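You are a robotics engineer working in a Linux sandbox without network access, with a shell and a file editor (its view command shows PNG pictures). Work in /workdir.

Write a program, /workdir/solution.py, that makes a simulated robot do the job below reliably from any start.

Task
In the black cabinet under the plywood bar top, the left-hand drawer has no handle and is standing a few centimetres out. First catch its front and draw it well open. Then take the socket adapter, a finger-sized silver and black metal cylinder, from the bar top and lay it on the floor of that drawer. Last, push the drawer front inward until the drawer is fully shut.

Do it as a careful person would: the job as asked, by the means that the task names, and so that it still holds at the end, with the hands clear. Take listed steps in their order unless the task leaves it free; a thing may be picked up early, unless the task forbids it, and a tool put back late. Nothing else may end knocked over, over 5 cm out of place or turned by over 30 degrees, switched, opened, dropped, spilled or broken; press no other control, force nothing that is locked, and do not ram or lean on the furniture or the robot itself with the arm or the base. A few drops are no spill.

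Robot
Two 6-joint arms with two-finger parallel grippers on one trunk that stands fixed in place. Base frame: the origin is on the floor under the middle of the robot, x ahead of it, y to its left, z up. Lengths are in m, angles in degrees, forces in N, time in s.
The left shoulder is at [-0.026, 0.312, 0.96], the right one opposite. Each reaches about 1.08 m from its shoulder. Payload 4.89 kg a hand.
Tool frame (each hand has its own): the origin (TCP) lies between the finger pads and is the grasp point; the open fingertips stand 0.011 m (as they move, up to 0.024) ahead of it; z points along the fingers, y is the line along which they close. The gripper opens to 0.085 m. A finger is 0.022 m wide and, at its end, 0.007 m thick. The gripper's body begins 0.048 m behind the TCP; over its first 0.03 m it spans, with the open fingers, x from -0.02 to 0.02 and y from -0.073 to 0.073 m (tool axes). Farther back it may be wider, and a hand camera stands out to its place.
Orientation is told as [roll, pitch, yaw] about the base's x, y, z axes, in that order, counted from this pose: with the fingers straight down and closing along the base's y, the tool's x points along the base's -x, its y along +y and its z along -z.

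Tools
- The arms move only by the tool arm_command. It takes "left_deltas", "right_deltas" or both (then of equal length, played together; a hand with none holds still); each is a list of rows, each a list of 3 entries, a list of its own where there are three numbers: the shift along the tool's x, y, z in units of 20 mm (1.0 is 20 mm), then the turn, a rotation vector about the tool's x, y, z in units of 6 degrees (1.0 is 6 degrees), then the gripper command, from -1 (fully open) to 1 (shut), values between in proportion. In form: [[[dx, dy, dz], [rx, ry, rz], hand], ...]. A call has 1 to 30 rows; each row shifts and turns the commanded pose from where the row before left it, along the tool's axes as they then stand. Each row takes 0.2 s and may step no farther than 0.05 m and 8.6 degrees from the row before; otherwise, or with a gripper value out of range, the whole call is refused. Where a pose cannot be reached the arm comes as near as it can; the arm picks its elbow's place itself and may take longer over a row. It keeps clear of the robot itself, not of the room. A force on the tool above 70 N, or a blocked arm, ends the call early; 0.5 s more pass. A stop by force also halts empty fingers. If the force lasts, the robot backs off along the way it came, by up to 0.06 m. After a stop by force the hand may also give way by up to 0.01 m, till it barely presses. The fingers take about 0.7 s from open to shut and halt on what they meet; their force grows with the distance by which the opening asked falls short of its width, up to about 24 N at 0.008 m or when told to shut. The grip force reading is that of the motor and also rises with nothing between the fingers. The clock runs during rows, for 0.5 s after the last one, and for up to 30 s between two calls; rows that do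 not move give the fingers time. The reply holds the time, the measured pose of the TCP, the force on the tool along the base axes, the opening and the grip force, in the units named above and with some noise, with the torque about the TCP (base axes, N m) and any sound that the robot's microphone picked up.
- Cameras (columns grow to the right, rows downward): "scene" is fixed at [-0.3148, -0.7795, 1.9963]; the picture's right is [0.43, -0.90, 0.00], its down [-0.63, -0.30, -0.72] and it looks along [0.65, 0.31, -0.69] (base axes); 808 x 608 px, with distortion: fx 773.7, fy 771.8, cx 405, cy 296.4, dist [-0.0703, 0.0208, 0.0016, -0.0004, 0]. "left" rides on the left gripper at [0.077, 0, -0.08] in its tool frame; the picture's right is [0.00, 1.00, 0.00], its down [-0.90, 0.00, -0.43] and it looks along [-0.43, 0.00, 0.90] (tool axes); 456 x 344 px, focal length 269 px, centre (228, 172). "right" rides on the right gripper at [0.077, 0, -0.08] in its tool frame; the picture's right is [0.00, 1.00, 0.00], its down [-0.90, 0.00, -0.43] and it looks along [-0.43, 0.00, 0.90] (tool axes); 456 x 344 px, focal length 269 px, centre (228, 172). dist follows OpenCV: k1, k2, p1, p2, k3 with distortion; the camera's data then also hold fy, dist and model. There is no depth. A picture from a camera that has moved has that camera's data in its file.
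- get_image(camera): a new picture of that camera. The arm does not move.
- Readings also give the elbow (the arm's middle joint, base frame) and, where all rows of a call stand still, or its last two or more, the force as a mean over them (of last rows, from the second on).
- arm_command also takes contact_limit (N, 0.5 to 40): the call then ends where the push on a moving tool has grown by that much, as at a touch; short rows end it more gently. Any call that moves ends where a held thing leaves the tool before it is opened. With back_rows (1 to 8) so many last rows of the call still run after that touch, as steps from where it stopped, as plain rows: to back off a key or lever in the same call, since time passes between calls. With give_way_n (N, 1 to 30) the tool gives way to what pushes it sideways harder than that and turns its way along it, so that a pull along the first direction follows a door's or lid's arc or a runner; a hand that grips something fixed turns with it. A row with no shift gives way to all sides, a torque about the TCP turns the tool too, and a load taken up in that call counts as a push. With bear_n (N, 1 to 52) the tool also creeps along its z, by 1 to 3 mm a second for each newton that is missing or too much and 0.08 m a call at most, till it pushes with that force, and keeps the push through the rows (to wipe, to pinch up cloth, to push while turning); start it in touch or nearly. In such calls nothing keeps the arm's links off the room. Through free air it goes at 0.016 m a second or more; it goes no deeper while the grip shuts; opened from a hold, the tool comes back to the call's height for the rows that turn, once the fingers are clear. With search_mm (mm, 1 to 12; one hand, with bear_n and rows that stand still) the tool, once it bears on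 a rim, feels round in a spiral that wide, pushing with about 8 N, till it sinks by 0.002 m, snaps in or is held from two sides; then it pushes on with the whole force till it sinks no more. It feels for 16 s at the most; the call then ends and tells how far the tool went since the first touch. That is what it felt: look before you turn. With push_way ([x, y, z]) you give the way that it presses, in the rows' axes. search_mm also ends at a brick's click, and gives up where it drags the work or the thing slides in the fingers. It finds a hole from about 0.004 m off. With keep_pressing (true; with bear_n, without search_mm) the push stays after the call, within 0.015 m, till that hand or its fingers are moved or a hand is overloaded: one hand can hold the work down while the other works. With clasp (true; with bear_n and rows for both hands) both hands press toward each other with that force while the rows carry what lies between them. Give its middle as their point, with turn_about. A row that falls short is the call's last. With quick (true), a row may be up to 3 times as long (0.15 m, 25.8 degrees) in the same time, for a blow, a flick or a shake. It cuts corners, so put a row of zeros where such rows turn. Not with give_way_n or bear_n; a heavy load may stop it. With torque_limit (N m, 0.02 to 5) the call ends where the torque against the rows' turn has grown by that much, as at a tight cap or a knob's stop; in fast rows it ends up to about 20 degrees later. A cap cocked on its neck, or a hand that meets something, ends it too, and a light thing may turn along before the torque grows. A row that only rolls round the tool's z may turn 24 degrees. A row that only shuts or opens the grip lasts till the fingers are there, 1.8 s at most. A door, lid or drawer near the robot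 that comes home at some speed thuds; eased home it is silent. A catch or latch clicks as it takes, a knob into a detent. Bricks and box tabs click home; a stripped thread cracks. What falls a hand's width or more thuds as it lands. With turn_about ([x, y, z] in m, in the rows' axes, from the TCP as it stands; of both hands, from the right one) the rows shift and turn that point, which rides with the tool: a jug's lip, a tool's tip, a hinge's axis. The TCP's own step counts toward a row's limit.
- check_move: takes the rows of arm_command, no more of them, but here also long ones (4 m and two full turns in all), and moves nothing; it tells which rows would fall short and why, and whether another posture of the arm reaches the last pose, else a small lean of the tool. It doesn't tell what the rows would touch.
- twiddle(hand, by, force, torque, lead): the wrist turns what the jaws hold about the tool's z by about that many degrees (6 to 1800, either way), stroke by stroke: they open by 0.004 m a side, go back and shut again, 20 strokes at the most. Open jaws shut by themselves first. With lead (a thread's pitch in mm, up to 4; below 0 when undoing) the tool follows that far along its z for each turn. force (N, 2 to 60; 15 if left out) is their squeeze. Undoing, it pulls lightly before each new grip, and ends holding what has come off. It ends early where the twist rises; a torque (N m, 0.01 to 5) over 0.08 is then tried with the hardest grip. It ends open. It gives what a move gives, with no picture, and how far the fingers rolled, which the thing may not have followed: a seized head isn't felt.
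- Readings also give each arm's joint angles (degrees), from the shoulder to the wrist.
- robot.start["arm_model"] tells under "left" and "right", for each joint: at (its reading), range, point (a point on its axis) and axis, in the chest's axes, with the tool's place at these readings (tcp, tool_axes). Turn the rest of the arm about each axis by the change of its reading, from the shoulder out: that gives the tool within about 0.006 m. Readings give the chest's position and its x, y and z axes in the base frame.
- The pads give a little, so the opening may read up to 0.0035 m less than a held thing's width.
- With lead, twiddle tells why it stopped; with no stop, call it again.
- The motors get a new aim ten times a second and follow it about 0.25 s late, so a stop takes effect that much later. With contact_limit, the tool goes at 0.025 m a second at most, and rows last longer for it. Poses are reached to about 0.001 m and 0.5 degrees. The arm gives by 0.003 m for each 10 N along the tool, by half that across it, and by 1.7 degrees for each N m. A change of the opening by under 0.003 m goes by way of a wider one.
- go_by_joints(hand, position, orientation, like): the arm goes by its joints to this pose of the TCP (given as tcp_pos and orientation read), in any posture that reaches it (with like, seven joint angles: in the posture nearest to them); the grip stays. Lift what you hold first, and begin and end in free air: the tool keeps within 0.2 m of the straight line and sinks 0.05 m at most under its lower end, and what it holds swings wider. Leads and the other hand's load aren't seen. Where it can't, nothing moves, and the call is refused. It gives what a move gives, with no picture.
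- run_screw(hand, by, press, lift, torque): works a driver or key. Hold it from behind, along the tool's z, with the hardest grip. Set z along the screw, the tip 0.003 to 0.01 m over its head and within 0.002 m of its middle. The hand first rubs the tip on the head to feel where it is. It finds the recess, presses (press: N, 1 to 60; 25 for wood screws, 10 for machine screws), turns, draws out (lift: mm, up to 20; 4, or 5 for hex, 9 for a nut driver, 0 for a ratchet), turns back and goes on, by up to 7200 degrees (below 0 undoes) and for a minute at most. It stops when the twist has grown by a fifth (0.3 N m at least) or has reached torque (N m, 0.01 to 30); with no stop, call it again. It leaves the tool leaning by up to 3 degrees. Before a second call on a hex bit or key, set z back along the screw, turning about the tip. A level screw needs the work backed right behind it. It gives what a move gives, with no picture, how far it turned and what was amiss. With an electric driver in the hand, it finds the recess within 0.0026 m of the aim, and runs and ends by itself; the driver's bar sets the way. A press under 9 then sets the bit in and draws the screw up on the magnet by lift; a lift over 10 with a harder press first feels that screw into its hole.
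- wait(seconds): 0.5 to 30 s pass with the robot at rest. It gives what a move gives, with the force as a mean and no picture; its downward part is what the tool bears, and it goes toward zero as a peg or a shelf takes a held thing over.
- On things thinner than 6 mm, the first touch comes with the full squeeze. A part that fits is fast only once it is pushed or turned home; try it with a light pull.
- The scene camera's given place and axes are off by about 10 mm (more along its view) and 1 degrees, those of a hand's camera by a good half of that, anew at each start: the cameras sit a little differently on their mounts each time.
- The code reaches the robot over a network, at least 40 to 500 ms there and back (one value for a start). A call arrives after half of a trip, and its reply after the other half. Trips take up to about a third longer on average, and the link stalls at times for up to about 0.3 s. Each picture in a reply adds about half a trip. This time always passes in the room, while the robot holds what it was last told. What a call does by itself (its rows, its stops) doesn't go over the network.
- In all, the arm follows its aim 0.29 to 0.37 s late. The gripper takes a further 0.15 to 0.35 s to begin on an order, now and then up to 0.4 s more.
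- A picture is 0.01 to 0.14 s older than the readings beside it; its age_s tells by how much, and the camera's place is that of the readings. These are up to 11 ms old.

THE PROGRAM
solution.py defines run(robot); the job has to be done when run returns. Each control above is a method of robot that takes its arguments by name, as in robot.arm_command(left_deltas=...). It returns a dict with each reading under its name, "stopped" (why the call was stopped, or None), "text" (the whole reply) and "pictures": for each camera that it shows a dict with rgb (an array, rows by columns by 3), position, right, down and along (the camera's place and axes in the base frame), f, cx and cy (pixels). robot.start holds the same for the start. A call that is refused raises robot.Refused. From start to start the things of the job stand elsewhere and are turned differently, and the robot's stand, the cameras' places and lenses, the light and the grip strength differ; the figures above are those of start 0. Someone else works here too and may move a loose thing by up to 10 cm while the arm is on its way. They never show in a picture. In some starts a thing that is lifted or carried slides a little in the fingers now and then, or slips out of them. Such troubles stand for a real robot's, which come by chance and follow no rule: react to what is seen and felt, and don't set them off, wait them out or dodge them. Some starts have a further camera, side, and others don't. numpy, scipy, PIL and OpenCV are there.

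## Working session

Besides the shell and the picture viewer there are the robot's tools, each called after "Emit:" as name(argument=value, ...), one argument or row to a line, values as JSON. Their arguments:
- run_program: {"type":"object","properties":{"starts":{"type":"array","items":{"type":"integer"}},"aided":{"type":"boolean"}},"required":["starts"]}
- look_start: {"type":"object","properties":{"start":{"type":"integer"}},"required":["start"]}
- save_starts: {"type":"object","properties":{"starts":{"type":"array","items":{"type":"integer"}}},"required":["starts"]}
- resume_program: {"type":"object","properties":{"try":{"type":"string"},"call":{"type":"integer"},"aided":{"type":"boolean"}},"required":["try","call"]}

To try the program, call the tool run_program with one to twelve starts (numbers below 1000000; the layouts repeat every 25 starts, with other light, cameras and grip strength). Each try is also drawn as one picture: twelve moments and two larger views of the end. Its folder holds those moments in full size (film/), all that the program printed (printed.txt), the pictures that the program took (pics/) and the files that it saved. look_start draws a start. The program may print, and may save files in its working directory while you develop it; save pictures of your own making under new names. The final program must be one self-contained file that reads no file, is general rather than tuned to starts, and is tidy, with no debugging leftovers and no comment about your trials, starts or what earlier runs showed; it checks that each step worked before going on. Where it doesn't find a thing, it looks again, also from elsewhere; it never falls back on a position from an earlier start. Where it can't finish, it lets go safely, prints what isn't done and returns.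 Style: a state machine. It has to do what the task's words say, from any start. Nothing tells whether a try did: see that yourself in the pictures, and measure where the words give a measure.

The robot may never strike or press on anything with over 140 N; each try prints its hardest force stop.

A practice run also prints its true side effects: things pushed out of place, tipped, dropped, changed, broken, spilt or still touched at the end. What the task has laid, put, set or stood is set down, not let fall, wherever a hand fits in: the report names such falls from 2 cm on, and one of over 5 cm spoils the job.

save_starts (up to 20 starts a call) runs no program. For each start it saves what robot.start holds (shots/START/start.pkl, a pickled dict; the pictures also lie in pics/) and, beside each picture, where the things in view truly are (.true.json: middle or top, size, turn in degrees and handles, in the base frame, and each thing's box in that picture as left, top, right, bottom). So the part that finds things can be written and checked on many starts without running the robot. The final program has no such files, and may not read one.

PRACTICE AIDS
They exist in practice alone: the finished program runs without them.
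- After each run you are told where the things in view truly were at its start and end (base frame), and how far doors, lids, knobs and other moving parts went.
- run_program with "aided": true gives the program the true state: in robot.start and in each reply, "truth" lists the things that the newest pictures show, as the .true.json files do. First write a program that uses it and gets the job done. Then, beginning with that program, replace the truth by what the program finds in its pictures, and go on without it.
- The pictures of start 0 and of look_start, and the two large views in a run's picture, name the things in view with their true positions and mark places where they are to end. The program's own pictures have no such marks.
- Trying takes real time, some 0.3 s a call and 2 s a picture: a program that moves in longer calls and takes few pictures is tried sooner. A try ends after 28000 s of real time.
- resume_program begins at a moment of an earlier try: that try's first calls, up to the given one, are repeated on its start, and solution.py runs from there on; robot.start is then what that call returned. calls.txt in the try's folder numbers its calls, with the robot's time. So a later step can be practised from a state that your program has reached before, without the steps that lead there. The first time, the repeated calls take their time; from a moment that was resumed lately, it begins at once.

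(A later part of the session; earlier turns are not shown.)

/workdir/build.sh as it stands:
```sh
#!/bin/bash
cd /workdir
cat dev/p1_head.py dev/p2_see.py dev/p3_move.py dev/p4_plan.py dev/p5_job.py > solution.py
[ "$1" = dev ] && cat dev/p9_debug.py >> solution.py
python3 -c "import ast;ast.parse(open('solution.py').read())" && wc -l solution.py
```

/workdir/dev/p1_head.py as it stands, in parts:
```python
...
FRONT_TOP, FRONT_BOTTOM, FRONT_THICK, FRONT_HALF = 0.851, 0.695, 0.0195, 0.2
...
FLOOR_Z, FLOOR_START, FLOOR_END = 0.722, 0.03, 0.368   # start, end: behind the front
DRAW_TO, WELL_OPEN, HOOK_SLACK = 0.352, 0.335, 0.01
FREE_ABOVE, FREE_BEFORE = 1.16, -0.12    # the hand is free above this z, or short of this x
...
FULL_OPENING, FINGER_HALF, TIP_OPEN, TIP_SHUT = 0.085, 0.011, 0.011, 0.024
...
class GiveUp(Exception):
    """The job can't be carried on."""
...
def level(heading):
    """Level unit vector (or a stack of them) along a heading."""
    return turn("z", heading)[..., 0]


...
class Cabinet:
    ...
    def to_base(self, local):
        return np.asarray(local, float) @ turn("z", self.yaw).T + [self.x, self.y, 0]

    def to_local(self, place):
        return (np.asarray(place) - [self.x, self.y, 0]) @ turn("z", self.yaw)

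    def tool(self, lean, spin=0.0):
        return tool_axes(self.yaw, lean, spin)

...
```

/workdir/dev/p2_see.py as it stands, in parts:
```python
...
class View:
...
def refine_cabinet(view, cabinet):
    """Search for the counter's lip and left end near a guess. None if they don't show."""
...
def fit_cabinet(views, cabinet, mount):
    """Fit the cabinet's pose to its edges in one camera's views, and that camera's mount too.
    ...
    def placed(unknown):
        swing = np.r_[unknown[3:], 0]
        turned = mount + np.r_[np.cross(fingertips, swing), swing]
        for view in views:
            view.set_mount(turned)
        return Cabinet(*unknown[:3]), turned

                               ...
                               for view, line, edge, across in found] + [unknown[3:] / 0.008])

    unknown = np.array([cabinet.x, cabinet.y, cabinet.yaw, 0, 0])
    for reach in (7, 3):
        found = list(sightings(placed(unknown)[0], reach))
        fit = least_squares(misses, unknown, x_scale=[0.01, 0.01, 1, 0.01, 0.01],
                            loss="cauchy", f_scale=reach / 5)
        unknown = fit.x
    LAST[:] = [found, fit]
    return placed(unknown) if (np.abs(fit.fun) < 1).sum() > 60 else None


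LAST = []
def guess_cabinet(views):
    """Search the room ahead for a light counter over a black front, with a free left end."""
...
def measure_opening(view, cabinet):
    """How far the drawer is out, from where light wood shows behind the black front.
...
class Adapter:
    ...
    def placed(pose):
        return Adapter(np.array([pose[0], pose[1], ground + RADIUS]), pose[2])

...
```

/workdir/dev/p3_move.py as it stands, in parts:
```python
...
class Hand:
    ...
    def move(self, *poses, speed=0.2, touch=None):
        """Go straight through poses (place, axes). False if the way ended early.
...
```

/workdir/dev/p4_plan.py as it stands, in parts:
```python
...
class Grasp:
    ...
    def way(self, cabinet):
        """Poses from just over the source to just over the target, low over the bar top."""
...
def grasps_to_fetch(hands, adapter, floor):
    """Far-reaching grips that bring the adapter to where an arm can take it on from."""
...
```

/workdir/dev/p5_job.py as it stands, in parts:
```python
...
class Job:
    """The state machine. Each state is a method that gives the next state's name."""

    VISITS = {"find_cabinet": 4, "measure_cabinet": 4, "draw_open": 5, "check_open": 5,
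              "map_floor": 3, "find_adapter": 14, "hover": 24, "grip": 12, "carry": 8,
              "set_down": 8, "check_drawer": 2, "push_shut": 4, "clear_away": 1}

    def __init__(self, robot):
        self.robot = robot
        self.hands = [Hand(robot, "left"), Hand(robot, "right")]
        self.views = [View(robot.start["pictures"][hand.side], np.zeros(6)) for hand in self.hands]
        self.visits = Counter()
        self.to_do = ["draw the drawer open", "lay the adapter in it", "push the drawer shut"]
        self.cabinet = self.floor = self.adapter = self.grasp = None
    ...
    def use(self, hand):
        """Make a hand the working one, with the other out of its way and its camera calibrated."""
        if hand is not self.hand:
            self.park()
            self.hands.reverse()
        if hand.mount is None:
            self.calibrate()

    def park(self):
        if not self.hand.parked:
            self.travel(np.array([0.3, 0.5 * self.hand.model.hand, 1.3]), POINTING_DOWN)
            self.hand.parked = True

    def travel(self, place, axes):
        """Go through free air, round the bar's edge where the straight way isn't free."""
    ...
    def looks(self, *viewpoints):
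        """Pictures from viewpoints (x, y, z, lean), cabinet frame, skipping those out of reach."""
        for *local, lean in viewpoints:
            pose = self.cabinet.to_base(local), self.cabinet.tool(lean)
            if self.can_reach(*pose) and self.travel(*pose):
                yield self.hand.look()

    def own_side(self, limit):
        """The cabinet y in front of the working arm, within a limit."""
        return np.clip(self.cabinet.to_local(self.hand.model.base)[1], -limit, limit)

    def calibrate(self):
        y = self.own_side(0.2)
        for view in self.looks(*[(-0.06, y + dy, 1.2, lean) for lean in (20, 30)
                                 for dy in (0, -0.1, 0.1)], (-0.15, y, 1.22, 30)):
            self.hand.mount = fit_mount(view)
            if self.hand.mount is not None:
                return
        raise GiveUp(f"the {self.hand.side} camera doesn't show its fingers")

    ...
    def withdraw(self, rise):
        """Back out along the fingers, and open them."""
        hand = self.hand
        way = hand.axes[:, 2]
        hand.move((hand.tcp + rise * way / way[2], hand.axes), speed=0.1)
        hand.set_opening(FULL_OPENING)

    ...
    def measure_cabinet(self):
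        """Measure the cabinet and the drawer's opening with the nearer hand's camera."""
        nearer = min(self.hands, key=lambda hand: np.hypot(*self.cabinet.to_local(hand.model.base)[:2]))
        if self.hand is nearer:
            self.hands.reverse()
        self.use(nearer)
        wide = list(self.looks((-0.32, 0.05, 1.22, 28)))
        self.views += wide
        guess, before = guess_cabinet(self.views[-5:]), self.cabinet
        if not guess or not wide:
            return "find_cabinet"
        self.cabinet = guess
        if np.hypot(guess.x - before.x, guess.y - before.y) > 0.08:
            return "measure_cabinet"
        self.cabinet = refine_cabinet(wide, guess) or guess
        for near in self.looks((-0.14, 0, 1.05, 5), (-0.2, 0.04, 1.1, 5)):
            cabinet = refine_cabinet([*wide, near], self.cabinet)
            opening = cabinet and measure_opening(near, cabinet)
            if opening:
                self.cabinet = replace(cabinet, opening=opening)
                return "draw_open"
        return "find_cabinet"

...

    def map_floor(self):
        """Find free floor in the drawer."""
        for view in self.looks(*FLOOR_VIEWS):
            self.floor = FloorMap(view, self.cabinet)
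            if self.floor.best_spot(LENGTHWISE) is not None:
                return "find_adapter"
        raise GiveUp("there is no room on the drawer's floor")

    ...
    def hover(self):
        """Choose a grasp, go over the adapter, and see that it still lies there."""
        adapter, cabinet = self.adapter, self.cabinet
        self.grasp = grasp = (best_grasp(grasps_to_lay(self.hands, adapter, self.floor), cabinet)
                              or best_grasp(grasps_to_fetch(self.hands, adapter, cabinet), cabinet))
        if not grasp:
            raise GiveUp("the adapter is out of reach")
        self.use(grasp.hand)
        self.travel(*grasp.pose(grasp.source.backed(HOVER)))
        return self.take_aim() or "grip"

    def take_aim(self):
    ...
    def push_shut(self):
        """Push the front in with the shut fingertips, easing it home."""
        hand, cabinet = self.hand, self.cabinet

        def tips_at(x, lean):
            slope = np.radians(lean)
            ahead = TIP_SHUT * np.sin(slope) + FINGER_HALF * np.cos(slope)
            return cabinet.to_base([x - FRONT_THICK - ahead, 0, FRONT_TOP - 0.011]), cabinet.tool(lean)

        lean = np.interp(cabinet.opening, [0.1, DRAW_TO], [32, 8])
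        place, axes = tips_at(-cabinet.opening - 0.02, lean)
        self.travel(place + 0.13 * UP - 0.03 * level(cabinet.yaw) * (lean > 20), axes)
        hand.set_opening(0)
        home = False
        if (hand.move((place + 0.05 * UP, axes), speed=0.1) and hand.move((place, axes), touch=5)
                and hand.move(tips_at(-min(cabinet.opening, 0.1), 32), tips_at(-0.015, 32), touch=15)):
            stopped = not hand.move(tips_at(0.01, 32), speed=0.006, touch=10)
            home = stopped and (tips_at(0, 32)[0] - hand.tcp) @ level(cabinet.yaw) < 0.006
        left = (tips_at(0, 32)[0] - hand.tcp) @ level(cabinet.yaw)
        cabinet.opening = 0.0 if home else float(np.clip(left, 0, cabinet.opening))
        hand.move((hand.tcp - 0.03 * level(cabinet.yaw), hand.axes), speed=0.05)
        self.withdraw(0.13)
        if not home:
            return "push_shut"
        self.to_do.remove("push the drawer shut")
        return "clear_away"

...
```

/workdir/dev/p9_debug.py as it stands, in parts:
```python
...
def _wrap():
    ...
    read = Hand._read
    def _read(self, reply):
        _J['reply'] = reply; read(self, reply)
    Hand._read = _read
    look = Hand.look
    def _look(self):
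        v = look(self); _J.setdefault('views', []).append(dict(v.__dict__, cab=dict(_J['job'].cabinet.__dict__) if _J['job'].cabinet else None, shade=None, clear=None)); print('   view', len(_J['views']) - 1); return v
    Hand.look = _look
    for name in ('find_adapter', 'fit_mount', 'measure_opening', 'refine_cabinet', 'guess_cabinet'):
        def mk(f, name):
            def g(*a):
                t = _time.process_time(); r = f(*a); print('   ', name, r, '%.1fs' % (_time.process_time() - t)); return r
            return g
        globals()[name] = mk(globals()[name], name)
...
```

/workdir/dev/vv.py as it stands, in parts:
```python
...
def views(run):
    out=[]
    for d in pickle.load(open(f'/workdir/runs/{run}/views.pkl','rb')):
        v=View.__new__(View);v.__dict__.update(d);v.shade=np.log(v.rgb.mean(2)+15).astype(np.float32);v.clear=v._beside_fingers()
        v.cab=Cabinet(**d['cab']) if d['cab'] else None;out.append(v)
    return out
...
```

```bash
cd /workdir && python3 - <<'EOF'
p='dev/p2_see.py';s=open(p).read()
s=s.replace("    LAST[:] = [found, fit]\n","").replace("LAST = []\n","")
open(p,'w').write(s)

p='dev/p5_job.py';s=open(p).read()
s=s.replace('''        """Make a hand the working one, with the other out of its way and its camera calibrated."""
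        if hand is not self.hand:
            self.park()
            self.hands.reverse()
        if hand.mount is None:
            self.calibrate()
''','''        """Make a hand the working one, with the other out of its way."""
        other = self.hands[1 - self.hands.index(hand)]
        if not other.parked:
            self.hands = [other, hand]
            self.park()
        self.hands = [hand, other]
''')
s=s.replace('''    def calibrate(self):
        y = self.own_side(0.2)
''','''    def calibrate(self):
        """Find the camera's mount from the fingers over the light bar top. Gives that view."""
        y = self.own_side(0.2)
''').replace('''            if self.hand.mount is not None:
                return
''','''            if self.hand.mount is not None:
                return view
''')
i=s.index('        nearer = min(');j=s.index('    def map_floor')
s=s[:i]+'''        self.use(min(self.hands, key=lambda hand: np.hypot(*self.cabinet.to_local(hand.model.base)[:2])))
        over_bar = self.calibrate()
        wide = next(self.looks((-0.32, 0.05, 1.22, 28)), None)
        self.views += [wide] if wide else []
        guess, before = guess_cabinet(self.views[-5:]), self.cabinet
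        if not guess or not wide:
            return "find_cabinet"
        self.cabinet = guess
        if np.hypot(guess.x - before.x, guess.y - before.y) > 0.08:
            return "measure_cabinet"
        self.cabinet = refine_cabinet(wide, guess) or guess
        for near in self.looks((-0.14, 0, 1.05, 5), (-0.2, 0.04, 1.1, 5)):
            cabinet, mount = fit_cabinet([over_bar, wide, near], self.cabinet, self.hand.mount)
            opening = cabinet and measure_opening(near, cabinet)
            if opening:
                self.cabinet, self.hand.mount = replace(cabinet, opening=opening), mount
                return "draw_open"
        return "find_cabinet"

    def draw_open(self):
        """Put one open finger behind the drawer's front and pull, righting the hand on the way."""
        hand, cabinet = self.hand, self.cabinet
        inward = level(cabinet.yaw)

        def hook(opening, slack):
            axes = cabinet.tool(np.interp(opening, [0.1, 0.3], [30, 0]), 90 * hand.model.hand)
            along = axes[:, 2]
            behind = np.cross(along, level(cabinet.yaw + 90))
            edge = cabinet.to_base([-opening, 0, FRONT_TOP])
            return edge + (slack - FULL_OPENING / 2) * behind + (0.012 - TIP_OPEN) * along, axes

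        hooked, axes = hook(cabinet.opening, HOOK_SLACK)
        self.travel(hooked - 0.15 * axes[:, 2], axes)
        hand.move((hooked - 0.05 * axes[:, 2], axes), speed=0.1)
        if hand.move((hooked, axes), touch=4):
            stations = [at for at in (0.1, 0.3) if at > cabinet.opening] + [DRAW_TO]
            hand.move(*[hook(at, 0) for at in stations], touch=15)
            hand.move((hand.tcp + HOOK_SLACK * inward, hand.axes), speed=0.02)
        cabinet.opening += max((hooked - hand.tcp) @ inward, 0)
        self.withdraw(0.13)
        return "check_open"

    def check_open(self):
        """See how far the drawer has come."""
        for expected in (self.cabinet.opening, 0.2, 0.06):
            view = next(self.looks((0.03 - expected, 0, 1.17, 0)), None)
            opening = view and measure_opening(view, self.cabinet)
            if opening:
                self.cabinet.opening = opening
                if opening < (FULLY_OPEN if self.visits["draw_open"] < 3 else WELL_OPEN):
                    return "draw_open"
                self.to_do.remove("draw the drawer open")
                return "map_floor"
        raise GiveUp("the drawer's front is not to be seen")

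'''+s[j:]
s=s.replace("grasps_to_fetch(self.hands, adapter, cabinet)","grasps_to_fetch(self.hands, adapter, self.floor)")
s=s.replace('''        self.use(grasp.hand)
''','''        self.use(grasp.hand)
        if grasp.hand.mount is None:
            self.calibrate()
''')
s=s.replace("tips_at(0.01, 32), speed=0.006","tips_at(0.016, 32), speed=0.006").replace("@ level(cabinet.yaw) < 0.006","@ level(cabinet.yaw) < 0.008")
s=s.replace('"check_drawer": 2','"check_drawer": 4')
open(p,'w').write(s)

p='dev/p2_see.py';s=open(p).read()
s=s.replace("return placed(unknown) if (np.abs(fit.fun) < 1).sum() > 60 else None","return placed(unknown) if (np.abs(fit.fun) < 1).sum() > 60 else (None, None)")
open(p,'w').write(s)
p='dev/p1_head.py';s=open(p).read()
s=s.replace("DRAW_TO, WELL_OPEN, HOOK_SLACK = 0.352, 0.335, 0.01","DRAW_TO, FULLY_OPEN, WELL_OPEN, HOOK_SLACK = 0.352, 0.335, 0.29, 0.008")
open(p,'w').write(s)
p='dev/p9_debug.py';s=open(p).read()
s=s.replace("'refine_cabinet', 'guess_cabinet'","'refine_cabinet', 'guess_cabinet', 'fit_cabinet'")
open(p,'w').write(s)
EOF
./build.sh dev; grep -n "def guess_cabinet" -B4 dev/p2_see.py
```

```text
1054 solution.py
179-        unknown = fit.x
180-    return placed(unknown) if (np.abs(fit.fun) < 1).sum() > 60 else (None, None)
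181-
182-
183:def guess_cabinet(views):
```

Emit:
run_program(
  starts=[16,19,21,22,23,24,4,10,11,14,15,25],
)

```text
start 16: the program ran to its end; ended at 141 s after 49 calls; force stops 0; side effects: none; picture: runs/011_start16/film.png
truly, at the start (base frame, m): far black cabinet left drawer middle [0.877, 0.084, 0.749], slid to 0.06 (shut 0.0, open 0.36); socket adapter middle [0.868, 0.291, 1.091], turned 124.0 degrees; far black cabinet left drawer floor top [0.907, 0.082, 0.722], turned -90.0 degrees
truly, at the end (base frame, m): far black cabinet left drawer middle [0.937, 0.084, 0.749], slid to -0.0 (shut 0.0, open 0.36); socket adapter middle [1.082, 0.153, 0.732], turned -179.0 degrees
truly, parts that move: far black cabinet left drawer slides from 0 (shut) to 360 (open) mm: 60 at the start, -0 to 351.7 on the way, -0 at the end; bar clamp release button slides from 0 (shut) to 4 (open) mm: -0 at the start, -0 to -0 on the way, -0 at the end; bar clamp jaw slides from -80 (shut) to 100 (open) mm: 0 at the start, 0 to 0 on the way, 0 at the end; bar clamp trigger slides from 0 (shut) to 10 (open) mm: -0 at the start, -0 to -0 on the way, -0 at the end; far black cabinet left door turns from 0 (shut) to 105 (open) degrees: 0 at the start, 0 to 0 on the way, 0 at the end
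Done: the adapter lies in the drawer, and the drawer is shut.

start 19: the program ran to its end; ended at 187 s after 76 calls; force stops 0; side effects: none; picture: runs/011_start19/film.png
truly, at the start (base frame, m): far black cabinet left drawer middle [0.827, 0.184, 0.749], slid to 0.06 (shut 0.0, open 0.36); socket adapter middle [1.038, 0.228, 1.091], turned -83.0 degrees; far black cabinet left drawer floor top [0.857, 0.182, 0.722], turned -90.0 degrees
truly, at the end (base frame, m): far black cabinet left drawer middle [0.887, 0.184, 0.749], slid to -0.0 (shut 0.0, open 0.36); socket adapter middle [1.031, 0.249, 0.732], turned -89.0 degrees
truly, parts that move: far black cabinet left drawer slides from 0 (shut) to 360 (open) mm: 60 at the start, -0 to 352.9 on the way, -0 at the end; bar clamp release button slides from 0 (shut) to 4 (open) mm: -0 at the start, -0 to -0 on the way, -0 at the end; bar clamp jaw slides from -80 (shut) to 100 (open) mm: 0 at the start, 0 to 0 on the way, 0 at the end; bar clamp trigger slides from 0 (shut) to 10 (open) mm: -0 at the start, -0 to -0 on the way, -0 at the end; far black cabinet left door turns from 0 (shut) to 105 (open) degrees: 0 at the start, 0 to 0 on the way, 0 at the end
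Done: the adapter lies in the drawer, and the drawer is shut.

start 21: the program ran to its end; ended at 145 s after 48 calls; force stops 0; side effects: none; picture: runs/011_start21/film.png
truly, at the start (base frame, m): far black cabinet left drawer middle [0.827, 0.134, 0.749], slid to 0.06 (shut 0.0, open 0.36); socket adapter middle [0.948, 0.104, 1.091], turned -74.0 degrees; far black cabinet left drawer floor top [0.857, 0.132, 0.722], turned -90.0 degrees
truly, at the end (base frame, m): far black cabinet left drawer middle [0.887, 0.134, 0.749], slid to -0.0 (shut 0.0, open 0.36); socket adapter middle [1.03, 0.193, 0.732], turned -89.0 degrees
truly, parts that move: far black cabinet left drawer slides from 0 (shut) to 360 (open) mm: 60 at the start, -0 to 352.4 on the way, -0 at the end; bar clamp release button slides from 0 (shut) to 4 (open) mm: -0 at the start, -0 to -0 on the way, -0 at the end; bar clamp jaw slides from -80 (shut) to 100 (open) mm: 0 at the start, 0 to 0 on the way, 0 at the end; bar clamp trigger slides from 0 (shut) to 10 (open) mm: -0 at the start, -0 to -0 on the way, -0 at the end; far black cabinet left door turns from 0 (shut) to 105 (open) degrees: 0 at the start, 0 to 0 on the way, 0 at the end
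Done: the adapter lies in the drawer, and the drawer is shut.

start 22: the program ran to its end; ended at 149 s after 48 calls; force stops 0; side effects: none; picture: runs/011_start22/film.png
truly, at the start (base frame, m): far black cabinet left drawer middle [0.827, 0.084, 0.749], slid to 0.06 (shut 0.0, open 0.36); socket adapter middle [0.966, 0.199, 1.091], turned -110.0 degrees; far black cabinet left drawer floor top [0.857, 0.082, 0.722], turned -90.0 degrees
truly, at the end (base frame, m): far black cabinet left drawer middle [0.887, 0.084, 0.749], slid to -0.0 (shut 0.0, open 0.36); socket adapter middle [1.024, 0.142, 0.732], turned -90.0 degrees
truly, parts that move: far black cabinet left drawer slides from 0 (shut) to 360 (open) mm: 60 at the start, -0 to 351.9 on the way, -0 at the end; bar clamp release button slides from 0 (shut) to 4 (open) mm: -0 at the start, -0 to -0 on the way, -0 at the end; bar clamp jaw slides from -80 (shut) to 100 (open) mm: 0 at the start, 0 to 0 on the way, 0 at the end; bar clamp trigger slides from 0 (shut) to 10 (open) mm: -0 at the start, -0 to -0 on the way, -0 at the end; far black cabinet left door turns from 0 (shut) to 105 (open) degrees: 0 at the start, 0 to 0 on the way, 0 at the end
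Done: the adapter lies in the drawer, and the drawer is shut.

start 23: the program ran to its end; ended at 147 s after 54 calls; force stops 0; side effects: none; picture: runs/011_start23/film.png
truly, at the start (base frame, m): far black cabinet left drawer middle [0.877, -0.166, 0.749], slid to 0.06 (shut 0.0, open 0.36); socket adapter middle [1.019, -0.136, 1.091], turned 148.0 degrees; far black cabinet left drawer floor top [0.907, -0.167, 0.722], turned -90.0 degrees
truly, at the end (base frame, m): far black cabinet left drawer middle [0.937, -0.166, 0.749], slid to -0.0 (shut 0.0, open 0.36); socket adapter middle [1.084, -0.235, 0.732], turned 180.0 degrees
truly, parts that move: far black cabinet left drawer slides from 0 (shut) to 360 (open) mm: 60 at the start, -0 to 349.9 on the way, -0 at the end; bar clamp trigger slides from 0 (shut) to 10 (open) mm: -0 at the start, -0 to -0 on the way, -0 at the end; bar clamp jaw slides from -80 (shut) to 100 (open) mm: 0 at the start, 0 to 0 on the way, 0 at the end; bar clamp release button slides from 0 (shut) to 4 (open) mm: -0 at the start, -0 to -0 on the way, -0 at the end; far black cabinet left door turns from 0 (shut) to 105 (open) degrees: 0 at the start, 0 to 0 on the way, 0 at the end
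Done: the adapter lies in the drawer, and the drawer is shut.

start 24: the program ran to its end; ended at 372 s after 204 calls; force stops 0; side effects: socket driver was dropped, not set down; picture: runs/011_start24/film.png
truly, at the start (base frame, m): far black cabinet left drawer middle [0.777, -0.066, 0.749], slid to 0.06 (shut 0.0, open 0.36); socket adapter middle [0.986, -0.153, 1.091], turned 93.0 degrees; far black cabinet left drawer floor top [0.807, -0.067, 0.722], turned -90.0 degrees
truly, at the end (base frame, m): far black cabinet left drawer middle [0.485, -0.066, 0.749], slid to 0.3513 (shut 0.0, open 0.36); socket adapter middle [0.746, 0.072, 0.924], turned 160.0 degrees; far black cabinet left drawer floor top [0.516, -0.067, 0.722], turned -90.0 degrees
truly, parts that move: far black cabinet left drawer slides from 0 (shut) to 360 (open) mm: 60 at the start, 60 to 351.3 on the way, 351.3 at the end; bar clamp release button slides from 0 (shut) to 4 (open) mm: -0 at the start, -0 to -0 on the way, -0 at the end; bar clamp trigger slides from 0 (shut) to 10 (open) mm: -0 at the start, -0 to -0 on the way, -0 at the end; bar clamp jaw slides from -80 (shut) to 100 (open) mm: 0 at the start, 0 to 0 on the way, 0 at the end; far black cabinet left door turns from 0 (shut) to 105 (open) degrees: 0 at the start, 0 to 0 on the way, 0 at the end
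Stopped: step 'check_drawer' did not succeed. Not done: lay the adapter in it, push the drawer shut.

start 4: the program ran to its end; ended at 169 s after 67 calls; force stops 0; side effects: none; picture: runs/011_start4/film.png
truly, at the start (base frame, m): far black cabinet left drawer middle [0.977, 0.134, 0.749], slid to 0.06 (shut 0.0, open 0.36); socket adapter middle [0.99, 0.035, 1.091], turned 33.0 degrees; far black cabinet left drawer floor top [1.007, 0.132, 0.722], turned -90.0 degrees
truly, at the end (base frame, m): far black cabinet left drawer middle [1.037, 0.134, 0.749], slid to -0.0 (shut 0.0, open 0.36); socket adapter middle [1.188, 0.2, 0.732], turned 1.0 degrees
truly, parts that move: far black cabinet left drawer slides from 0 (shut) to 360 (open) mm: 60 at the start, -0 to 351.4 on the way, -0 at the end; bar clamp release button slides from 0 (shut) to 4 (open) mm: -0 at the start, -0 to -0 on the way, -0 at the end; bar clamp jaw slides from -80 (shut) to 100 (open) mm: 0 at the start, 0 to 0 on the way, 0 at the end; bar clamp trigger slides from 0 (shut) to 10 (open) mm: -0 at the start, -0 to -0 on the way, -0 at the end; far black cabinet left door turns from 0 (shut) to 105 (open) degrees: 0 at the start, 0 to 0 on the way, 0 at the end
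Done: the adapter lies in the drawer, and the drawer is shut.

start 10: the program ran to its end; ended at 166 s after 62 calls; force stops 0; side effects: none; picture: runs/011_start10/film.png
truly, at the start (base frame, m): far black cabinet left drawer middle [0.877, 0.184, 0.749], slid to 0.06 (shut 0.0, open 0.36); socket adapter middle [1.031, 0.176, 1.091], turned 173.0 degrees; far black cabinet left drawer floor top [0.907, 0.182, 0.722], turned -90.0 degrees
truly, at the end (base frame, m): far black cabinet left drawer middle [0.937, 0.184, 0.749], slid to -0.0 (shut 0.0, open 0.36); socket adapter middle [1.086, 0.249, 0.732], turned -180.0 degrees
truly, parts that move: far black cabinet left drawer slides from 0 (shut) to 360 (open) mm: 60 at the start, -0 to 352.4 on the way, -0 at the end; bar clamp release button slides from 0 (shut) to 4 (open) mm: -0 at the start, -0 to -0 on the way, -0 at the end; bar clamp jaw slides from -80 (shut) to 100 (open) mm: 0 at the start, 0 to 0 on the way, 0 at the end; bar clamp trigger slides from 0 (shut) to 10 (open) mm: -0 at the start, -0 to -0 on the way, -0 at the end; far black cabinet left door turns from 0 (shut) to 105 (open) degrees: 0 at the start, 0 to 0 on the way, 0 at the end
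Done: the adapter lies in the drawer, and the drawer is shut.

start 11: the program ran to its end; ended at 139 s after 49 calls; force stops 0; side effects: none; picture: runs/011_start11/film.png
truly, at the start (base frame, m): far black cabinet left drawer middle [0.827, 0.184, 0.749], slid to 0.06 (shut 0.0, open 0.36); socket adapter middle [0.812, 0.073, 1.091], turned -58.0 degrees; far black cabinet left drawer floor top [0.857, 0.182, 0.722], turned -90.0 degrees
truly, at the end (base frame, m): far black cabinet left drawer middle [0.887, 0.184, 0.749], slid to -0.0 (shut 0.0, open 0.36); socket adapter middle [1.038, 0.25, 0.732], turned 0.0 degrees
truly, parts that move: far black cabinet left drawer slides from 0 (shut) to 360 (open) mm: 60 at the start, -0 to 349.8 on the way, -0 at the end; bar clamp release button slides from 0 (shut) to 4 (open) mm: -0 at the start, -0 to -0 on the way, -0 at the end; bar clamp jaw slides from -80 (shut) to 100 (open) mm: 0 at the start, 0 to 0 on the way, 0 at the end; bar clamp trigger slides from 0 (shut) to 10 (open) mm: -0 at the start, -0 to -0 on the way, -0 at the end; far black cabinet left door turns from 0 (shut) to 105 (open) degrees: 0 at the start, 0 to 0 on the way, 0 at the end
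Done: the adapter lies in the drawer, and the drawer is shut.

start 14: the program ran to its end; ended at 147 s after 48 calls; force stops 0; side effects: none; picture: runs/011_start14/film.png
truly, at the start (base frame, m): far black cabinet left drawer middle [0.827, -0.016, 0.749], slid to 0.06 (shut 0.0, open 0.36); socket adapter middle [0.984, -0.175, 1.091], turned -105.0 degrees; far black cabinet left drawer floor top [0.857, -0.018, 0.722], turned -90.0 degrees
truly, at the end (base frame, m): far black cabinet left drawer middle [0.887, -0.016, 0.749], slid to -0.0 (shut 0.0, open 0.36); socket adapter middle [1.026, -0.08, 0.732], turned -91.0 degrees
truly, parts that move: far black cabinet left drawer slides from 0 (shut) to 360 (open) mm: 60 at the start, -0 to 349.1 on the way, -0 at the end; bar clamp jaw slides from -80 (shut) to 100 (open) mm: 0 at the start, 0 to 0 on the way, 0 at the end; bar clamp trigger slides from 0 (shut) to 10 (open) mm: -0 at the start, -0 to -0 on the way, -0 at the end; bar clamp release button slides from 0 (shut) to 4 (open) mm: -0 at the start, -0 to -0 on the way, -0 at the end; far black cabinet left door turns from 0 (shut) to 105 (open) degrees: 0 at the start, 0 to 0 on the way, 0 at the end
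Done: the adapter lies in the drawer, and the drawer is shut.

start 15: the program ran to its end; ended at 136 s after 49 calls; force stops 0; side effects: none; picture: runs/011_start15/film.png
truly, at the start (base frame, m): far black cabinet left drawer middle [0.827, -0.216, 0.749], slid to 0.06 (shut 0.0, open 0.36); socket adapter middle [0.99, -0.118, 1.091], turned 32.0 degrees; far black cabinet left drawer floor top [0.857, -0.217, 0.722], turned -90.0 degrees
truly, at the end (base frame, m): far black cabinet left drawer middle [0.887, -0.216, 0.749], slid to -0.0 (shut 0.0, open 0.36)
truly, parts that move: far black cabinet left drawer slides from 0 (shut) to 360 (open) mm: 60 at the start, -0 to 349.9 on the way, -0 at the end; bar clamp trigger slides from 0 (shut) to 10 (open) mm: -0 at the start, -0 to -0 on the way, -0 at the end; bar clamp release button slides from 0 (shut) to 4 (open) mm: -0 at the start, -0 to -0 on the way, -0 at the end; bar clamp jaw slides from -80 (shut) to 100 (open) mm: 0 at the start, 0 to 0 on the way, 0 at the end; far black cabinet left door turns from 0 (shut) to 105 (open) degrees: 0 at the start, 0 to 0 on the way, 0 at the end
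Done: the adapter lies in the drawer, and the drawer is shut.

start 25: the program ran to its end; ended at 189 s after 79 calls; force stops 0; side effects: none; picture: runs/011_start25/film.png
truly, at the start (base frame, m): far black cabinet left drawer middle [0.75, -0.561, 0.749], slid to 0.06 (shut 0.0, open 0.36); socket adapter middle [0.709, -0.698, 1.091], turned -30.0 degrees; far black cabinet left drawer floor top [0.77, -0.583, 0.722], turned -135.0 degrees
truly, at the end (base frame, m): far black cabinet left drawer middle [0.792, -0.603, 0.749], slid to -0.0 (shut 0.0, open 0.36)
truly, parts that move: far black cabinet left drawer slides from 0 (shut) to 360 (open) mm: 60 at the start, -0 to 353.7 on the way, -0 at the end; bar clamp jaw slides from -80 (shut) to 100 (open) mm: 0 at the start, 0 to 0 on the way, 0 at the end; bar clamp trigger slides from 0 (shut) to 10 (open) mm: -0 at the start, -0 to -0 on the way, -0 at the end; bar clamp release button slides from 0 (shut) to 4 (open) mm: -0 at the start, -0 to -0 on the way, -0 at the end
Done: the adapter lies in the drawer, and the drawer is shut.
```

```bash
cd /workdir && cut -c1-260 runs/011_start24/log.txt | sed -n 28,85p; grep -c . runs/011_start24/log.txt; sed -n 28,45p runs/011_start24/calls.txt | cut -c1-200
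```

```text
    measure_opening 0.3512896936826358 0.2s
    Cabinet(x=(0.6660450840461404), y=(-0.07023517001350306), yaw=(-0.20194388323240445), opening=(0.3512896936826358))
== map_floor
   r 7  at [-0.1895 -0.0004  1.0793] F [-0.2, 0.5, 0.1] w 0.0854 t 52.2   
   view 4
== find_adapter
   r 5  at [-0.1887  0.0001  1.1597] F [-0.3, -0.7, 0.1] w 0.0854 t 54.2   
   r 8  at [-0.081   0.0007  1.3298] F [0.7, 0.0, -0.1] w 0.0854 t 56.6   
   view 5
    find_adapter Adapter(middle=array([ 0.9837, -0.1555,  1.091 ]), heading=(275.74496684906296)) 0.2s
== hover
   r 12  at [ 0.2574 -0.0899  1.1907] F [-0.5, 1.2, 0.3] w 0.0854 t 60.5   
   view 6
    find_adapter Adapter(middle=array([ 0.9864, -0.1534,  1.091 ]), heading=(273.17219850619745)) 0.3s
    right 0.075 Hold(point=array([ 0.9864, -0.1534,  1.091 ]), heading=(363.17219850619745), lean=36) Hold(point=array([ 0.6245, -0.1371,  0.733 ]), heading=(-0.20194388323240445), lean=30) [-0.0413 -0.067   0.733 ]
== grip
   r 6  at [ 0.2889 -0.0845  1.1408] F [-0.2, 0.2, -0.1] w 0.0854 t 62.9   
   view 7
    find_adapter Adapter(middle=array([ 0.9871, -0.1531,  1.091 ]), heading=(273.3247309621367)) 0.3s
   r 6  at [ 0.2987 -0.0826  1.1251] F [-0.1, 0.0, -0.1] w 0.0854 t 65.3   
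   r 13 4 at [ 0.3158 -0.0818  1.0992] F [0.3, 1.2, -0.6] w 0.0854 t 68.7   
   r 3  at [ 0.3157 -0.0818  1.0994] F [0.4, 0.5, 0.1] w 0.0751 t 71.2   
== carry
   r 6  at [ 0.2989 -0.0832  1.1237] F [-0.6, -0.2, -0.7] w 0.0751 t 73.2   
   view 8
   r 41  at [ 0.0394 -0.0805  1.1244] F [-0.2, -0.9, -0.8] w 0.0054 t 76.9 stopped in row 15 (right hand): the held thing left the tool; the commanded pose is now the measured one  
   view 9
   r 8  at [-0.025  -0.0805  1.214 ] F [-0.7, 0.3, 0.0] w 0.0 t 79.5   
   r 3  at [-0.025  -0.0804  1.214 ] F [-0.3, 1.0, 0.1] w 0.0846 t 81.7   
== find_adapter
   r 6  at [-0.0816 -0.0812  1.3296] F [-0.7, -0.1, 0.2] w 0.0846 t 83.7   
   view 10
    find_adapter Adapter(middle=array([ 0.7901, -0.1582,  1.091 ]), heading=(278.3382422822619)) 0.2s
== hover
   r 16  at [ 0.1361 -0.1645  1.198 ] F [0.2, 0.0, 0.1] w 0.0846 t 88.3   
   view 11
    find_adapter Adapter(middle=array([ 0.7933, -0.1601,  1.091 ]), heading=(278.1161184248517)) 2.5s
    right 0.022 Hold(point=array([ 0.7947, -0.17  ,  1.091 ]), heading=(458.1161184248517), lean=32) Hold(point=array([ 0.6185, -0.1371,  0.733 ]), heading=(-0.20194388323240445), lean=32) [-0.0473 -0.067   0.733 ]
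== grip
   r 6  at [ 0.1338 -0.1345  1.147 ] F [0.2, 0.0, -0.2] w 0.0846 t 93.0   
   view 12
    find_adapter Adapter(middle=array([ 0.7917, -0.1577,  1.091 ]), heading=(277.09210921627255)) 2.6s
   r 6  at [ 0.1308 -0.1219  1.1336] F [-0.4, -0.4, 0.4] w 0.0846 t 97.8   
   r 13 4 at [ 0.128  -0.1087  1.1067] F [0.4, 0.4, 0.7] w 0.0846 t 101.2   
   r 3  at [ 0.128  -0.1086  1.1068] F [-1.0, 0.0, 1.1] w 0.0205 t 103.6   
== carry
   r 5  at [ 0.1305 -0.1227  1.1327] F [0.0, -0.3, -0.3] w 0.0001 t 105.6 stopped in row 5 (right hand): the held thing left the tool; the commanded pose is now the measured one  
   view 13
   r 8  at [ 0.1359 -0.1782  1.2209] F [-0.1, -0.4, 0.3] w 0.0001 t 108.2   
   r 3  at [ 0.1359 -0.1781  1.2208] F [0.0, 0.9, 0.6] w 0.0845 t 110.4   
== find_adapter
   r 16  at [-0.0793 -0.0863  1.3318] F [-0.3, 0.7, 0.2] w 0.0845 t 114.4   
   view 14
    find_adapter Adapter(middle=array([ 0.7907, -0.164 ,  1.091 ]), heading=(278.608942106111)) 0.2s
== hover
   r 16  at [ 0.1352 -0.1632  1.1962] F [1.0, 0.6, 0.4] w 0.0845 t 119.0   
   view 15
    find_adapter Adapter(middle=array([ 0.7943, -0.167 ,  1.091 ]), heading=(279.27713721484645)) 1.2s
323
28 73.2 s arm_command
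29 73.3 s get_image
30 76.9 s arm_command
31 77.0 s get_image
32 79.5 s arm_command
33 81.7 s arm_command
34 83.7 s arm_command
35 83.8 s get_image
36 88.3 s arm_command
37 88.4 s get_image
38 93.0 s arm_command
39 93.1 s get_image
40 97.8 s arm_command
41 101.2 s arm_command
42 103.6 s arm_command
43 105.6 s arm_command
44 105.7 s get_image
45 108.2 s arm_command
```

View /workdir/runs/011_start24/film.png

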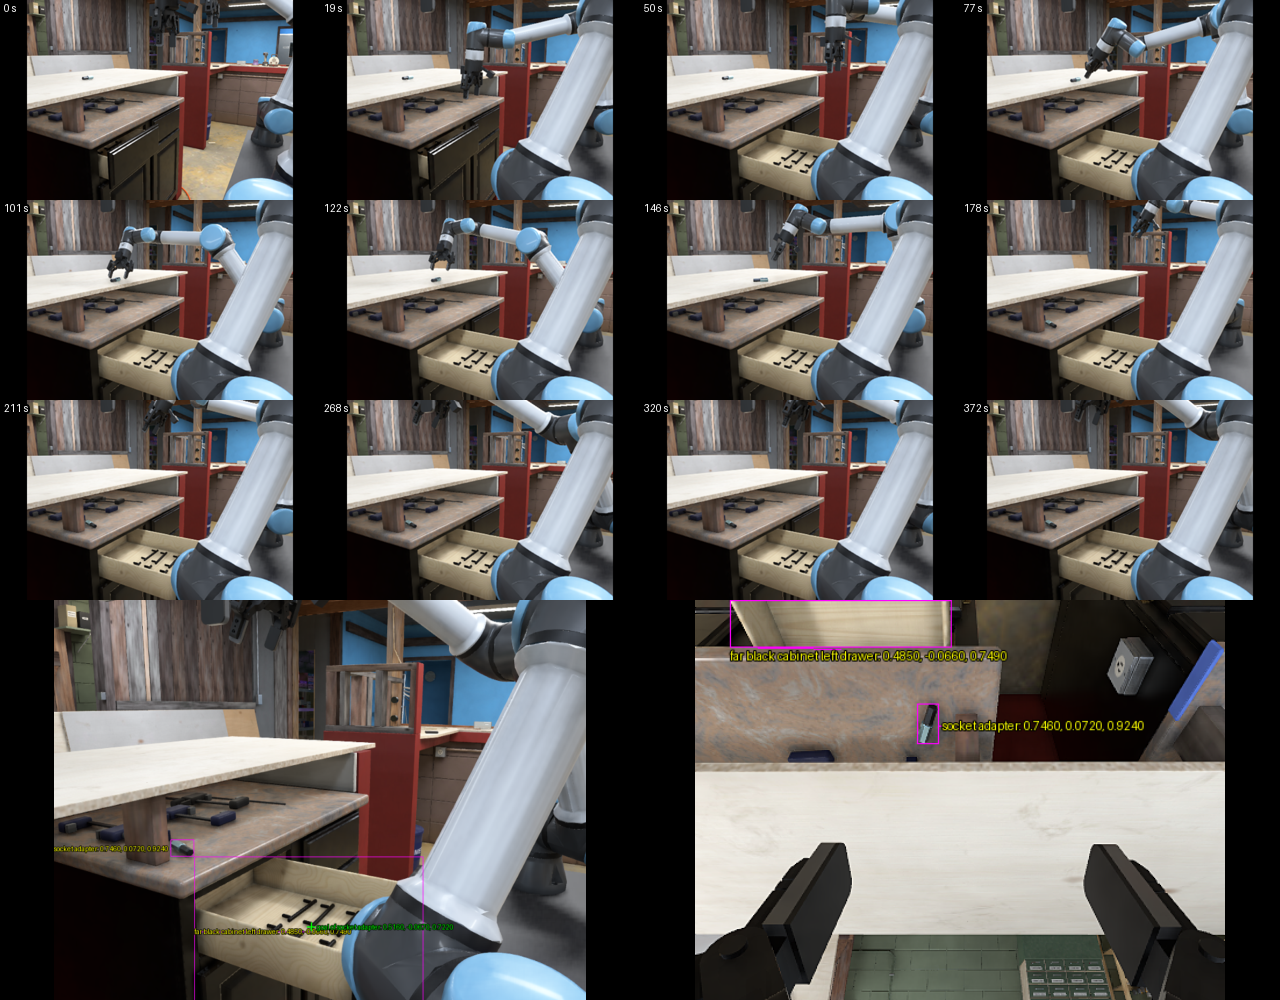

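```bash
cd /workdir && cut -c1-260 runs/011_start24/log.txt | sed -n 85,160p; grep -l "left the tool" runs/*/log.txt; grep -B4 "left the tool" runs/*/log.txt | grep -v view | cut -c1-200
```

```text
    find_adapter Adapter(middle=array([ 0.7943, -0.167 ,  1.091 ]), heading=(279.27713721484645)) 1.2s
    right 0.022 Hold(point=array([ 0.7959, -0.1769,  1.091 ]), heading=(459.27713721484645), lean=29) Hold(point=array([ 0.6185, -0.1371,  0.733 ]), heading=(-0.20194388323240445), lean=29) [-0.0473 -0.067   0.733 ]
== grip
   r 6  at [ 0.1354 -0.1375  1.1475] F [0.3, -0.2, -0.5] w 0.0845 t 122.3   
   view 16
    find_adapter Adapter(middle=array([ 0.7933, -0.1651,  1.091 ]), heading=(278.80772957583076)) 0.8s
   r 6  at [ 0.1329 -0.1274  1.1337] F [-0.4, 0.0, -0.2] w 0.0845 t 125.2   
   r 12 4 at [ 0.1316 -0.1126  1.1076] F [0.5, -0.1, 0.4] w 0.0845 t 128.5   
   r 3  at [ 0.1316 -0.1126  1.1077] F [0.1, 0.1, -0.7] w 0.0207 t 130.7   
== carry
   r 5  at [ 0.1333 -0.1261  1.1325] F [-0.1, -0.1, -1.1] w 0.0207 t 132.4   
   view 17
   r 47  at [ 0.065  -0.1006  1.132 ] F [-0.7, 0.9, -0.5] w 0.0 t 136.4 stopped in row 16 (right hand): the held thing left the tool; the commanded pose is now the measured one  
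   view 18
   r 8  at [ 0.0181 -0.1194  1.2232] F [0.9, -0.4, -0.5] w 0.0 t 139.0   
   r 3  at [ 0.0181 -0.1194  1.2232] F [-0.4, 0.0, 0.6] w 0.0853 t 141.6   
== find_adapter
   r 6  at [-0.0799 -0.0944  1.3285] F [-0.1, 0.0, -0.4] w 0.0853 t 143.6   
   view 19
    find_adapter Adapter(middle=array([ 0.7652, -0.1683,  1.091 ]), heading=(217.21934178058103)) 0.2s
== hover
   r 7  at [ 0.045  -0.1409  1.1978] F [0.1, -0.2, 0.0] w 0.0853 t 146.3   
   view 20
    find_adapter Adapter(middle=array([ 0.7658, -0.1675,  1.091 ]), heading=(217.83132805851508)) 0.2s
    right 0.022 Hold(point=array([ 0.7579, -0.1737,  1.091 ]), heading=(397.83132805851506), lean=29) Hold(point=array([ 0.6185, -0.1371,  0.733 ]), heading=(-0.20194388323240445), lean=29) [-0.0473 -0.067   0.733 ]
== grip
   r 6  at [ 0.0688 -0.1216  1.1481] F [0.5, 0.1, -0.5] w 0.0853 t 148.6   
   view 21
    find_adapter Adapter(middle=array([ 0.7657, -0.1671,  1.091 ]), heading=(217.65909759984018)) 0.2s
   r 5  at [ 0.0725 -0.1166  1.1312] F [-0.9, 0.4, 0.3] w 0.0853 t 150.7   
   r 12 4 at [ 0.0839 -0.1082  1.1084] F [-0.2, -0.2, 0.4] w 0.0853 t 153.9   
   r 3  at [ 0.0839 -0.1082  1.1085] F [-0.2, -0.5, -0.4] w 0.0204 t 156.3   
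== carry
   r 5  at [ 0.0743 -0.116   1.1325] F [0.4, 0.2, -1.0] w 0.0204 t 158.1   
   view 22
   r 35  at [-0.0946 -0.0766  1.1331] F [1.2, 0.1, 0.3] w 0.0 t 161.7 stopped in row 15 (right hand): the held thing left the tool; the commanded pose is now the measured one  
   view 23
   r 8  at [-0.1449 -0.0772  1.2225] F [0.6, 0.9, -0.6] w 0.0 t 164.2   
   r 3  at [-0.1449 -0.0772  1.2224] F [0.6, 0.3, 0.3] w 0.085 t 166.6   
== find_adapter
   r 6  at [-0.0778 -0.0972  1.3298] F [0.2, 0.2, -0.1] w 0.085 t 168.6   
   view 24
    find_adapter None 0.1s
   r 6  at [-0.0827 -0.2447  1.3319] F [-0.2, 0.5, 0.5] w 0.085 t 170.9   
   view 25
    find_adapter None 0.1s
   r 10  at [-0.0828  0.0513  1.3302] F [-0.7, 0.6, -0.3] w 0.085 t 173.9   
   view 26
    find_adapter None 0.1s
   r 14  at [-0.0768 -0.394   1.3295] F [-1.2, -1.1, 0.0] w 0.085 t 177.9   
   view 27
    find_adapter None 0.1s
   r 17  at [-0.0815  0.2007  1.3262] F [0.7, -0.5, -0.4] w 0.085 t 182.4   
   view 28
    find_adapter None 0.1s
   r 10  at [-0.1697 -0.096   1.3282] F [-0.5, -0.7, -0.5] w 0.085 t 185.4   
   view 29
    find_adapter None 0.1s
   r 6  at [-0.1694 -0.246   1.331 ] F [0.1, -0.4, 0.5] w 0.085 t 187.7   
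   view 30
    find_adapter None 0.1s
   r 10  at [-0.1679  0.0513  1.332 ] F [0.7, 0.2, -0.4] w 0.085 t 190.8   
   view 31
    find_adapter None 0.1s
   r 14  at [-0.1703 -0.3947  1.3274] F [0.0, -0.5, 0.4] w 0.085 t 194.6   
   view 32
    find_adapter None 0.1s
   r 17  at [-0.1696  0.2029  1.3305] F [-0.2, -0.5, -0.8] w 0.085 t 199.1   
   view 33
    find_adapter None 0.1s
== check_drawer
   r 11  at [-0.1907  0.002   1.0796] F [0.3, -0.5, 0.2] w 0.085 t 202.4   
   view 34
    find_adapter None 0.1s
   r 5  at [-0.2001  0.0394  1.0001] F [-0.8, -0.1, -0.7] w 0.085 t 204.4   
   view 35
runs/008_start18/log.txt
runs/009_start13/log.txt
runs/009_start14/log.txt
runs/011_start10/log.txt
runs/011_start19/log.txt
runs/011_start24/log.txt
runs/011_start25/log.txt
runs/008_start18/log.txt-   l 1  at [0.1117 0.1994 1.1082] F [0.2, 0.5, 0.4] w 0.0207 t 152.2   
runs/008_start18/log.txt-   l 2  at [0.1117 0.1994 1.1082] F [-0.6, -0.3, 0.5] w 0.0207 t 153.4   
runs/008_start18/log.txt-== carry
runs/008_start18/log.txt-   l 5  at [0.1001 0.1971 1.1322] F [0.5, 0.4, -1.1] w 0.0001 t 155.3   
runs/008_start18/log.txt:   l 7  at [0.1006 0.1972 1.1315] F [0.9, -0.2, 0.3] w 0.0001 t 156.2 stopped in row 1 (left hand): the held thing left the tool; the commanded pose is now the measured one  
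--
runs/008_start18/log.txt-   l 1  at [0.1174 0.1965 1.1071] F [0.0, -0.2, 0.8] w 0.0202 t 176.3   
runs/008_start18/log.txt-   l 2  at [0.1173 0.1965 1.1071] F [0.3, 0.5, 0.0] w 0.0202 t 177.5   
runs/008_start18/log.txt-== carry
runs/008_start18/log.txt-   l 5  at [0.1062 0.195  1.1328] F [1.1, -1.2, -0.4] w 0.0 t 179.3   
runs/008_start18/log.txt:   l 7  at [0.1064 0.1951 1.1324] F [0.9, -0.1, -1.1] w 0.0 t 180.2 stopped in row 1 (left hand): the held thing left the tool; the commanded pose is now the measured one  
--
runs/009_start13/log.txt-   l 3  at [0.2292 0.0104 1.1073] F [0.2, -0.6, 0.0] w 0.022 t 67.2   
runs/009_start13/log.txt-== carry
runs/009_start13/log.txt-   l 5  at [0.2146 0.0142 1.1317] F [-0.2, -0.3, -0.3] w 0.022 t 69.0   
runs/009_start13/log.txt:   l 41  at [0.0603 0.0093 1.1305] F [-0.2, 0.6, -0.5] w 0.0 t 72.4 stopped in row 13 (left hand): the held thing left the tool; the commanded pose is now the measured one  
--
runs/009_start14/log.txt-   r 3  at [ 0.1991 -0.124   1.1069] F [0.5, 1.7, 1.5] w 0.0208 t 90.9   
runs/009_start14/log.txt-== carry
runs/009_start14/log.txt-   r 5  at [ 0.1895 -0.1336  1.133 ] F [-0.7, 0.2, -0.1] w 0.0003 t 92.9   
runs/009_start14/log.txt:   r 8  at [ 0.1903 -0.1336  1.132 ] F [0.1, -0.1, -1.2] w 0.0003 t 94.5 stopped in row 1 (right hand): the held thing left the tool; the commanded pose is now the measured on
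--
runs/011_start10/log.txt-   l 6  at [ 0.2475 -0.0048  1.1325] F [0.5, -0.1, -0.7] w 0.0852 t 66.9   
runs/011_start10/log.txt-   l 13 4 at [ 0.2636 -0.0076  1.1068] F [0.1, -0.2, -0.3] w 0.0852 t 70.3   
runs/011_start10/log.txt-   l 3  at [ 0.2636 -0.0075  1.1068] F [0.0, 0.6, -0.8] w 0.022 t 72.5   
runs/011_start10/log.txt-== carry
runs/011_start10/log.txt:   l 5  at [ 0.2463 -0.0055  1.131 ] F [-0.3, 0.0, -0.2] w 0.0 t 74.6 stopped in row 5 (left hand): the held thing left the tool; the commanded pose is now the measured one  
--
runs/011_start19/log.txt-   l 6  at [0.2997 0.0408 1.1242] F [-1.0, 1.1, 0.1] w 0.085 t 65.7   
runs/011_start19/log.txt-   l 12 4 at [0.3158 0.0443 1.1002] F [-0.1, 0.0, -0.2] w 0.085 t 69.0   
runs/011_start19/log.txt-   l 3  at [0.3157 0.0442 1.1004] F [-0.6, 0.3, -0.4] w 0.0754 t 71.6   
runs/011_start19/log.txt-== carry
runs/011_start19/log.txt:   l 5  at [0.2993 0.0429 1.1236] F [0.9, 0.1, 0.4] w 0.0 t 74.1 stopped in row 5 (left hand): the held thing left the tool; the commanded pose is now the measured one  
--
runs/011_start19/log.txt-   l 3  at [0.2785 0.0454 1.0991] F [0.9, -1.1, -0.2] w 0.0753 t 96.5   
runs/011_start19/log.txt-== carry
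runs/011_start19/log.txt-   l 6  at [0.2631 0.0453 1.125 ] F [-0.3, 0.5, -0.8] w 0.0753 t 98.6   
runs/011_start19/log.txt:   l 41  at [0.1483 0.048  1.1229] F [2.7, 0.1, -0.9] w 0.0001 t 101.1 stopped in row 9 (left hand): the held thing left the tool; the commanded pose is now the measured one  
--
runs/011_start24/log.txt-   r 3  at [ 0.3157 -0.0818  1.0994] F [0.4, 0.5, 0.1] w 0.0751 t 71.2   
runs/011_start24/log.txt-== carry
runs/011_start24/log.txt-   r 6  at [ 0.2989 -0.0832  1.1237] F [-0.6, -0.2, -0.7] w 0.0751 t 73.2   
runs/011_start24/log.txt:   r 41  at [ 0.0394 -0.0805  1.1244] F [-0.2, -0.9, -0.8] w 0.0054 t 76.9 stopped in row 15 (right hand): the held thing left the tool; the commanded pose is now the measured
--
runs/011_start24/log.txt-   r 6  at [ 0.1308 -0.1219  1.1336] F [-0.4, -0.4, 0.4] w 0.0846 t 97.8   
runs/011_start24/log.txt-   r 13 4 at [ 0.128  -0.1087  1.1067] F [0.4, 0.4, 0.7] w 0.0846 t 101.2   
runs/011_start24/log.txt-   r 3  at [ 0.128  -0.1086  1.1068] F [-1.0, 0.0, 1.1] w 0.0205 t 103.6   
runs/011_start24/log.txt-== carry
runs/011_start24/log.txt:   r 5  at [ 0.1305 -0.1227  1.1327] F [0.0, -0.3, -0.3] w 0.0001 t 105.6 stopped in row 5 (right hand): the held thing left the tool; the commanded pose is now the measured o
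--
runs/011_start24/log.txt-   r 3  at [ 0.1316 -0.1126  1.1077] F [0.1, 0.1, -0.7] w 0.0207 t 130.7   
runs/011_start24/log.txt-== carry
runs/011_start24/log.txt-   r 5  at [ 0.1333 -0.1261  1.1325] F [-0.1, -0.1, -1.1] w 0.0207 t 132.4   
runs/011_start24/log.txt:   r 47  at [ 0.065  -0.1006  1.132 ] F [-0.7, 0.9, -0.5] w 0.0 t 136.4 stopped in row 16 (right hand): the held thing left the tool; the commanded pose is now the measured on
--
runs/011_start24/log.txt-   r 3  at [ 0.0839 -0.1082  1.1085] F [-0.2, -0.5, -0.4] w 0.0204 t 156.3   
runs/011_start24/log.txt-== carry
runs/011_start24/log.txt-   r 5  at [ 0.0743 -0.116   1.1325] F [0.4, 0.2, -1.0] w 0.0204 t 158.1   
runs/011_start24/log.txt:   r 35  at [-0.0946 -0.0766  1.1331] F [1.2, 0.1, 0.3] w 0.0 t 161.7 stopped in row 15 (right hand): the held thing left the tool; the commanded pose is now the measured one 
--
runs/011_start25/log.txt-   r 3  at [ 0.1634 -0.1227  1.1078] F [0.1, -1.0, 0.6] w 0.0219 t 73.0   
runs/011_start25/log.txt-== carry
runs/011_start25/log.txt-   r 5  at [ 0.1508 -0.1256  1.1323] F [0.4, -0.7, -0.2] w 0.0219 t 74.8   
runs/011_start25/log.txt:   r 35  at [ 0.0453 -0.0906  1.1294] F [1.3, -2.2, -1.8] w 0.0 t 77.4 stopped in row 8 (right hand): the held thing left the tool; the commanded pose is now the measured one 
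--
runs/011_start25/log.txt-   r 3  at [ 0.1086 -0.1099  1.1065] F [0.4, 0.4, 2.2] w 0.0208 t 98.2   
runs/011_start25/log.txt-== carry
runs/011_start25/log.txt-   r 5  at [ 0.0971 -0.113   1.1315] F [0.3, -0.4, -0.8] w 0.0208 t 100.0   
runs/011_start25/log.txt:   r 35  at [ 0.0537 -0.0943  1.132 ] F [0.5, 0.0, -0.5] w 0.0001 t 102.5 stopped in row 8 (right hand): the held thing left the tool; the commanded pose is now the measured o
```

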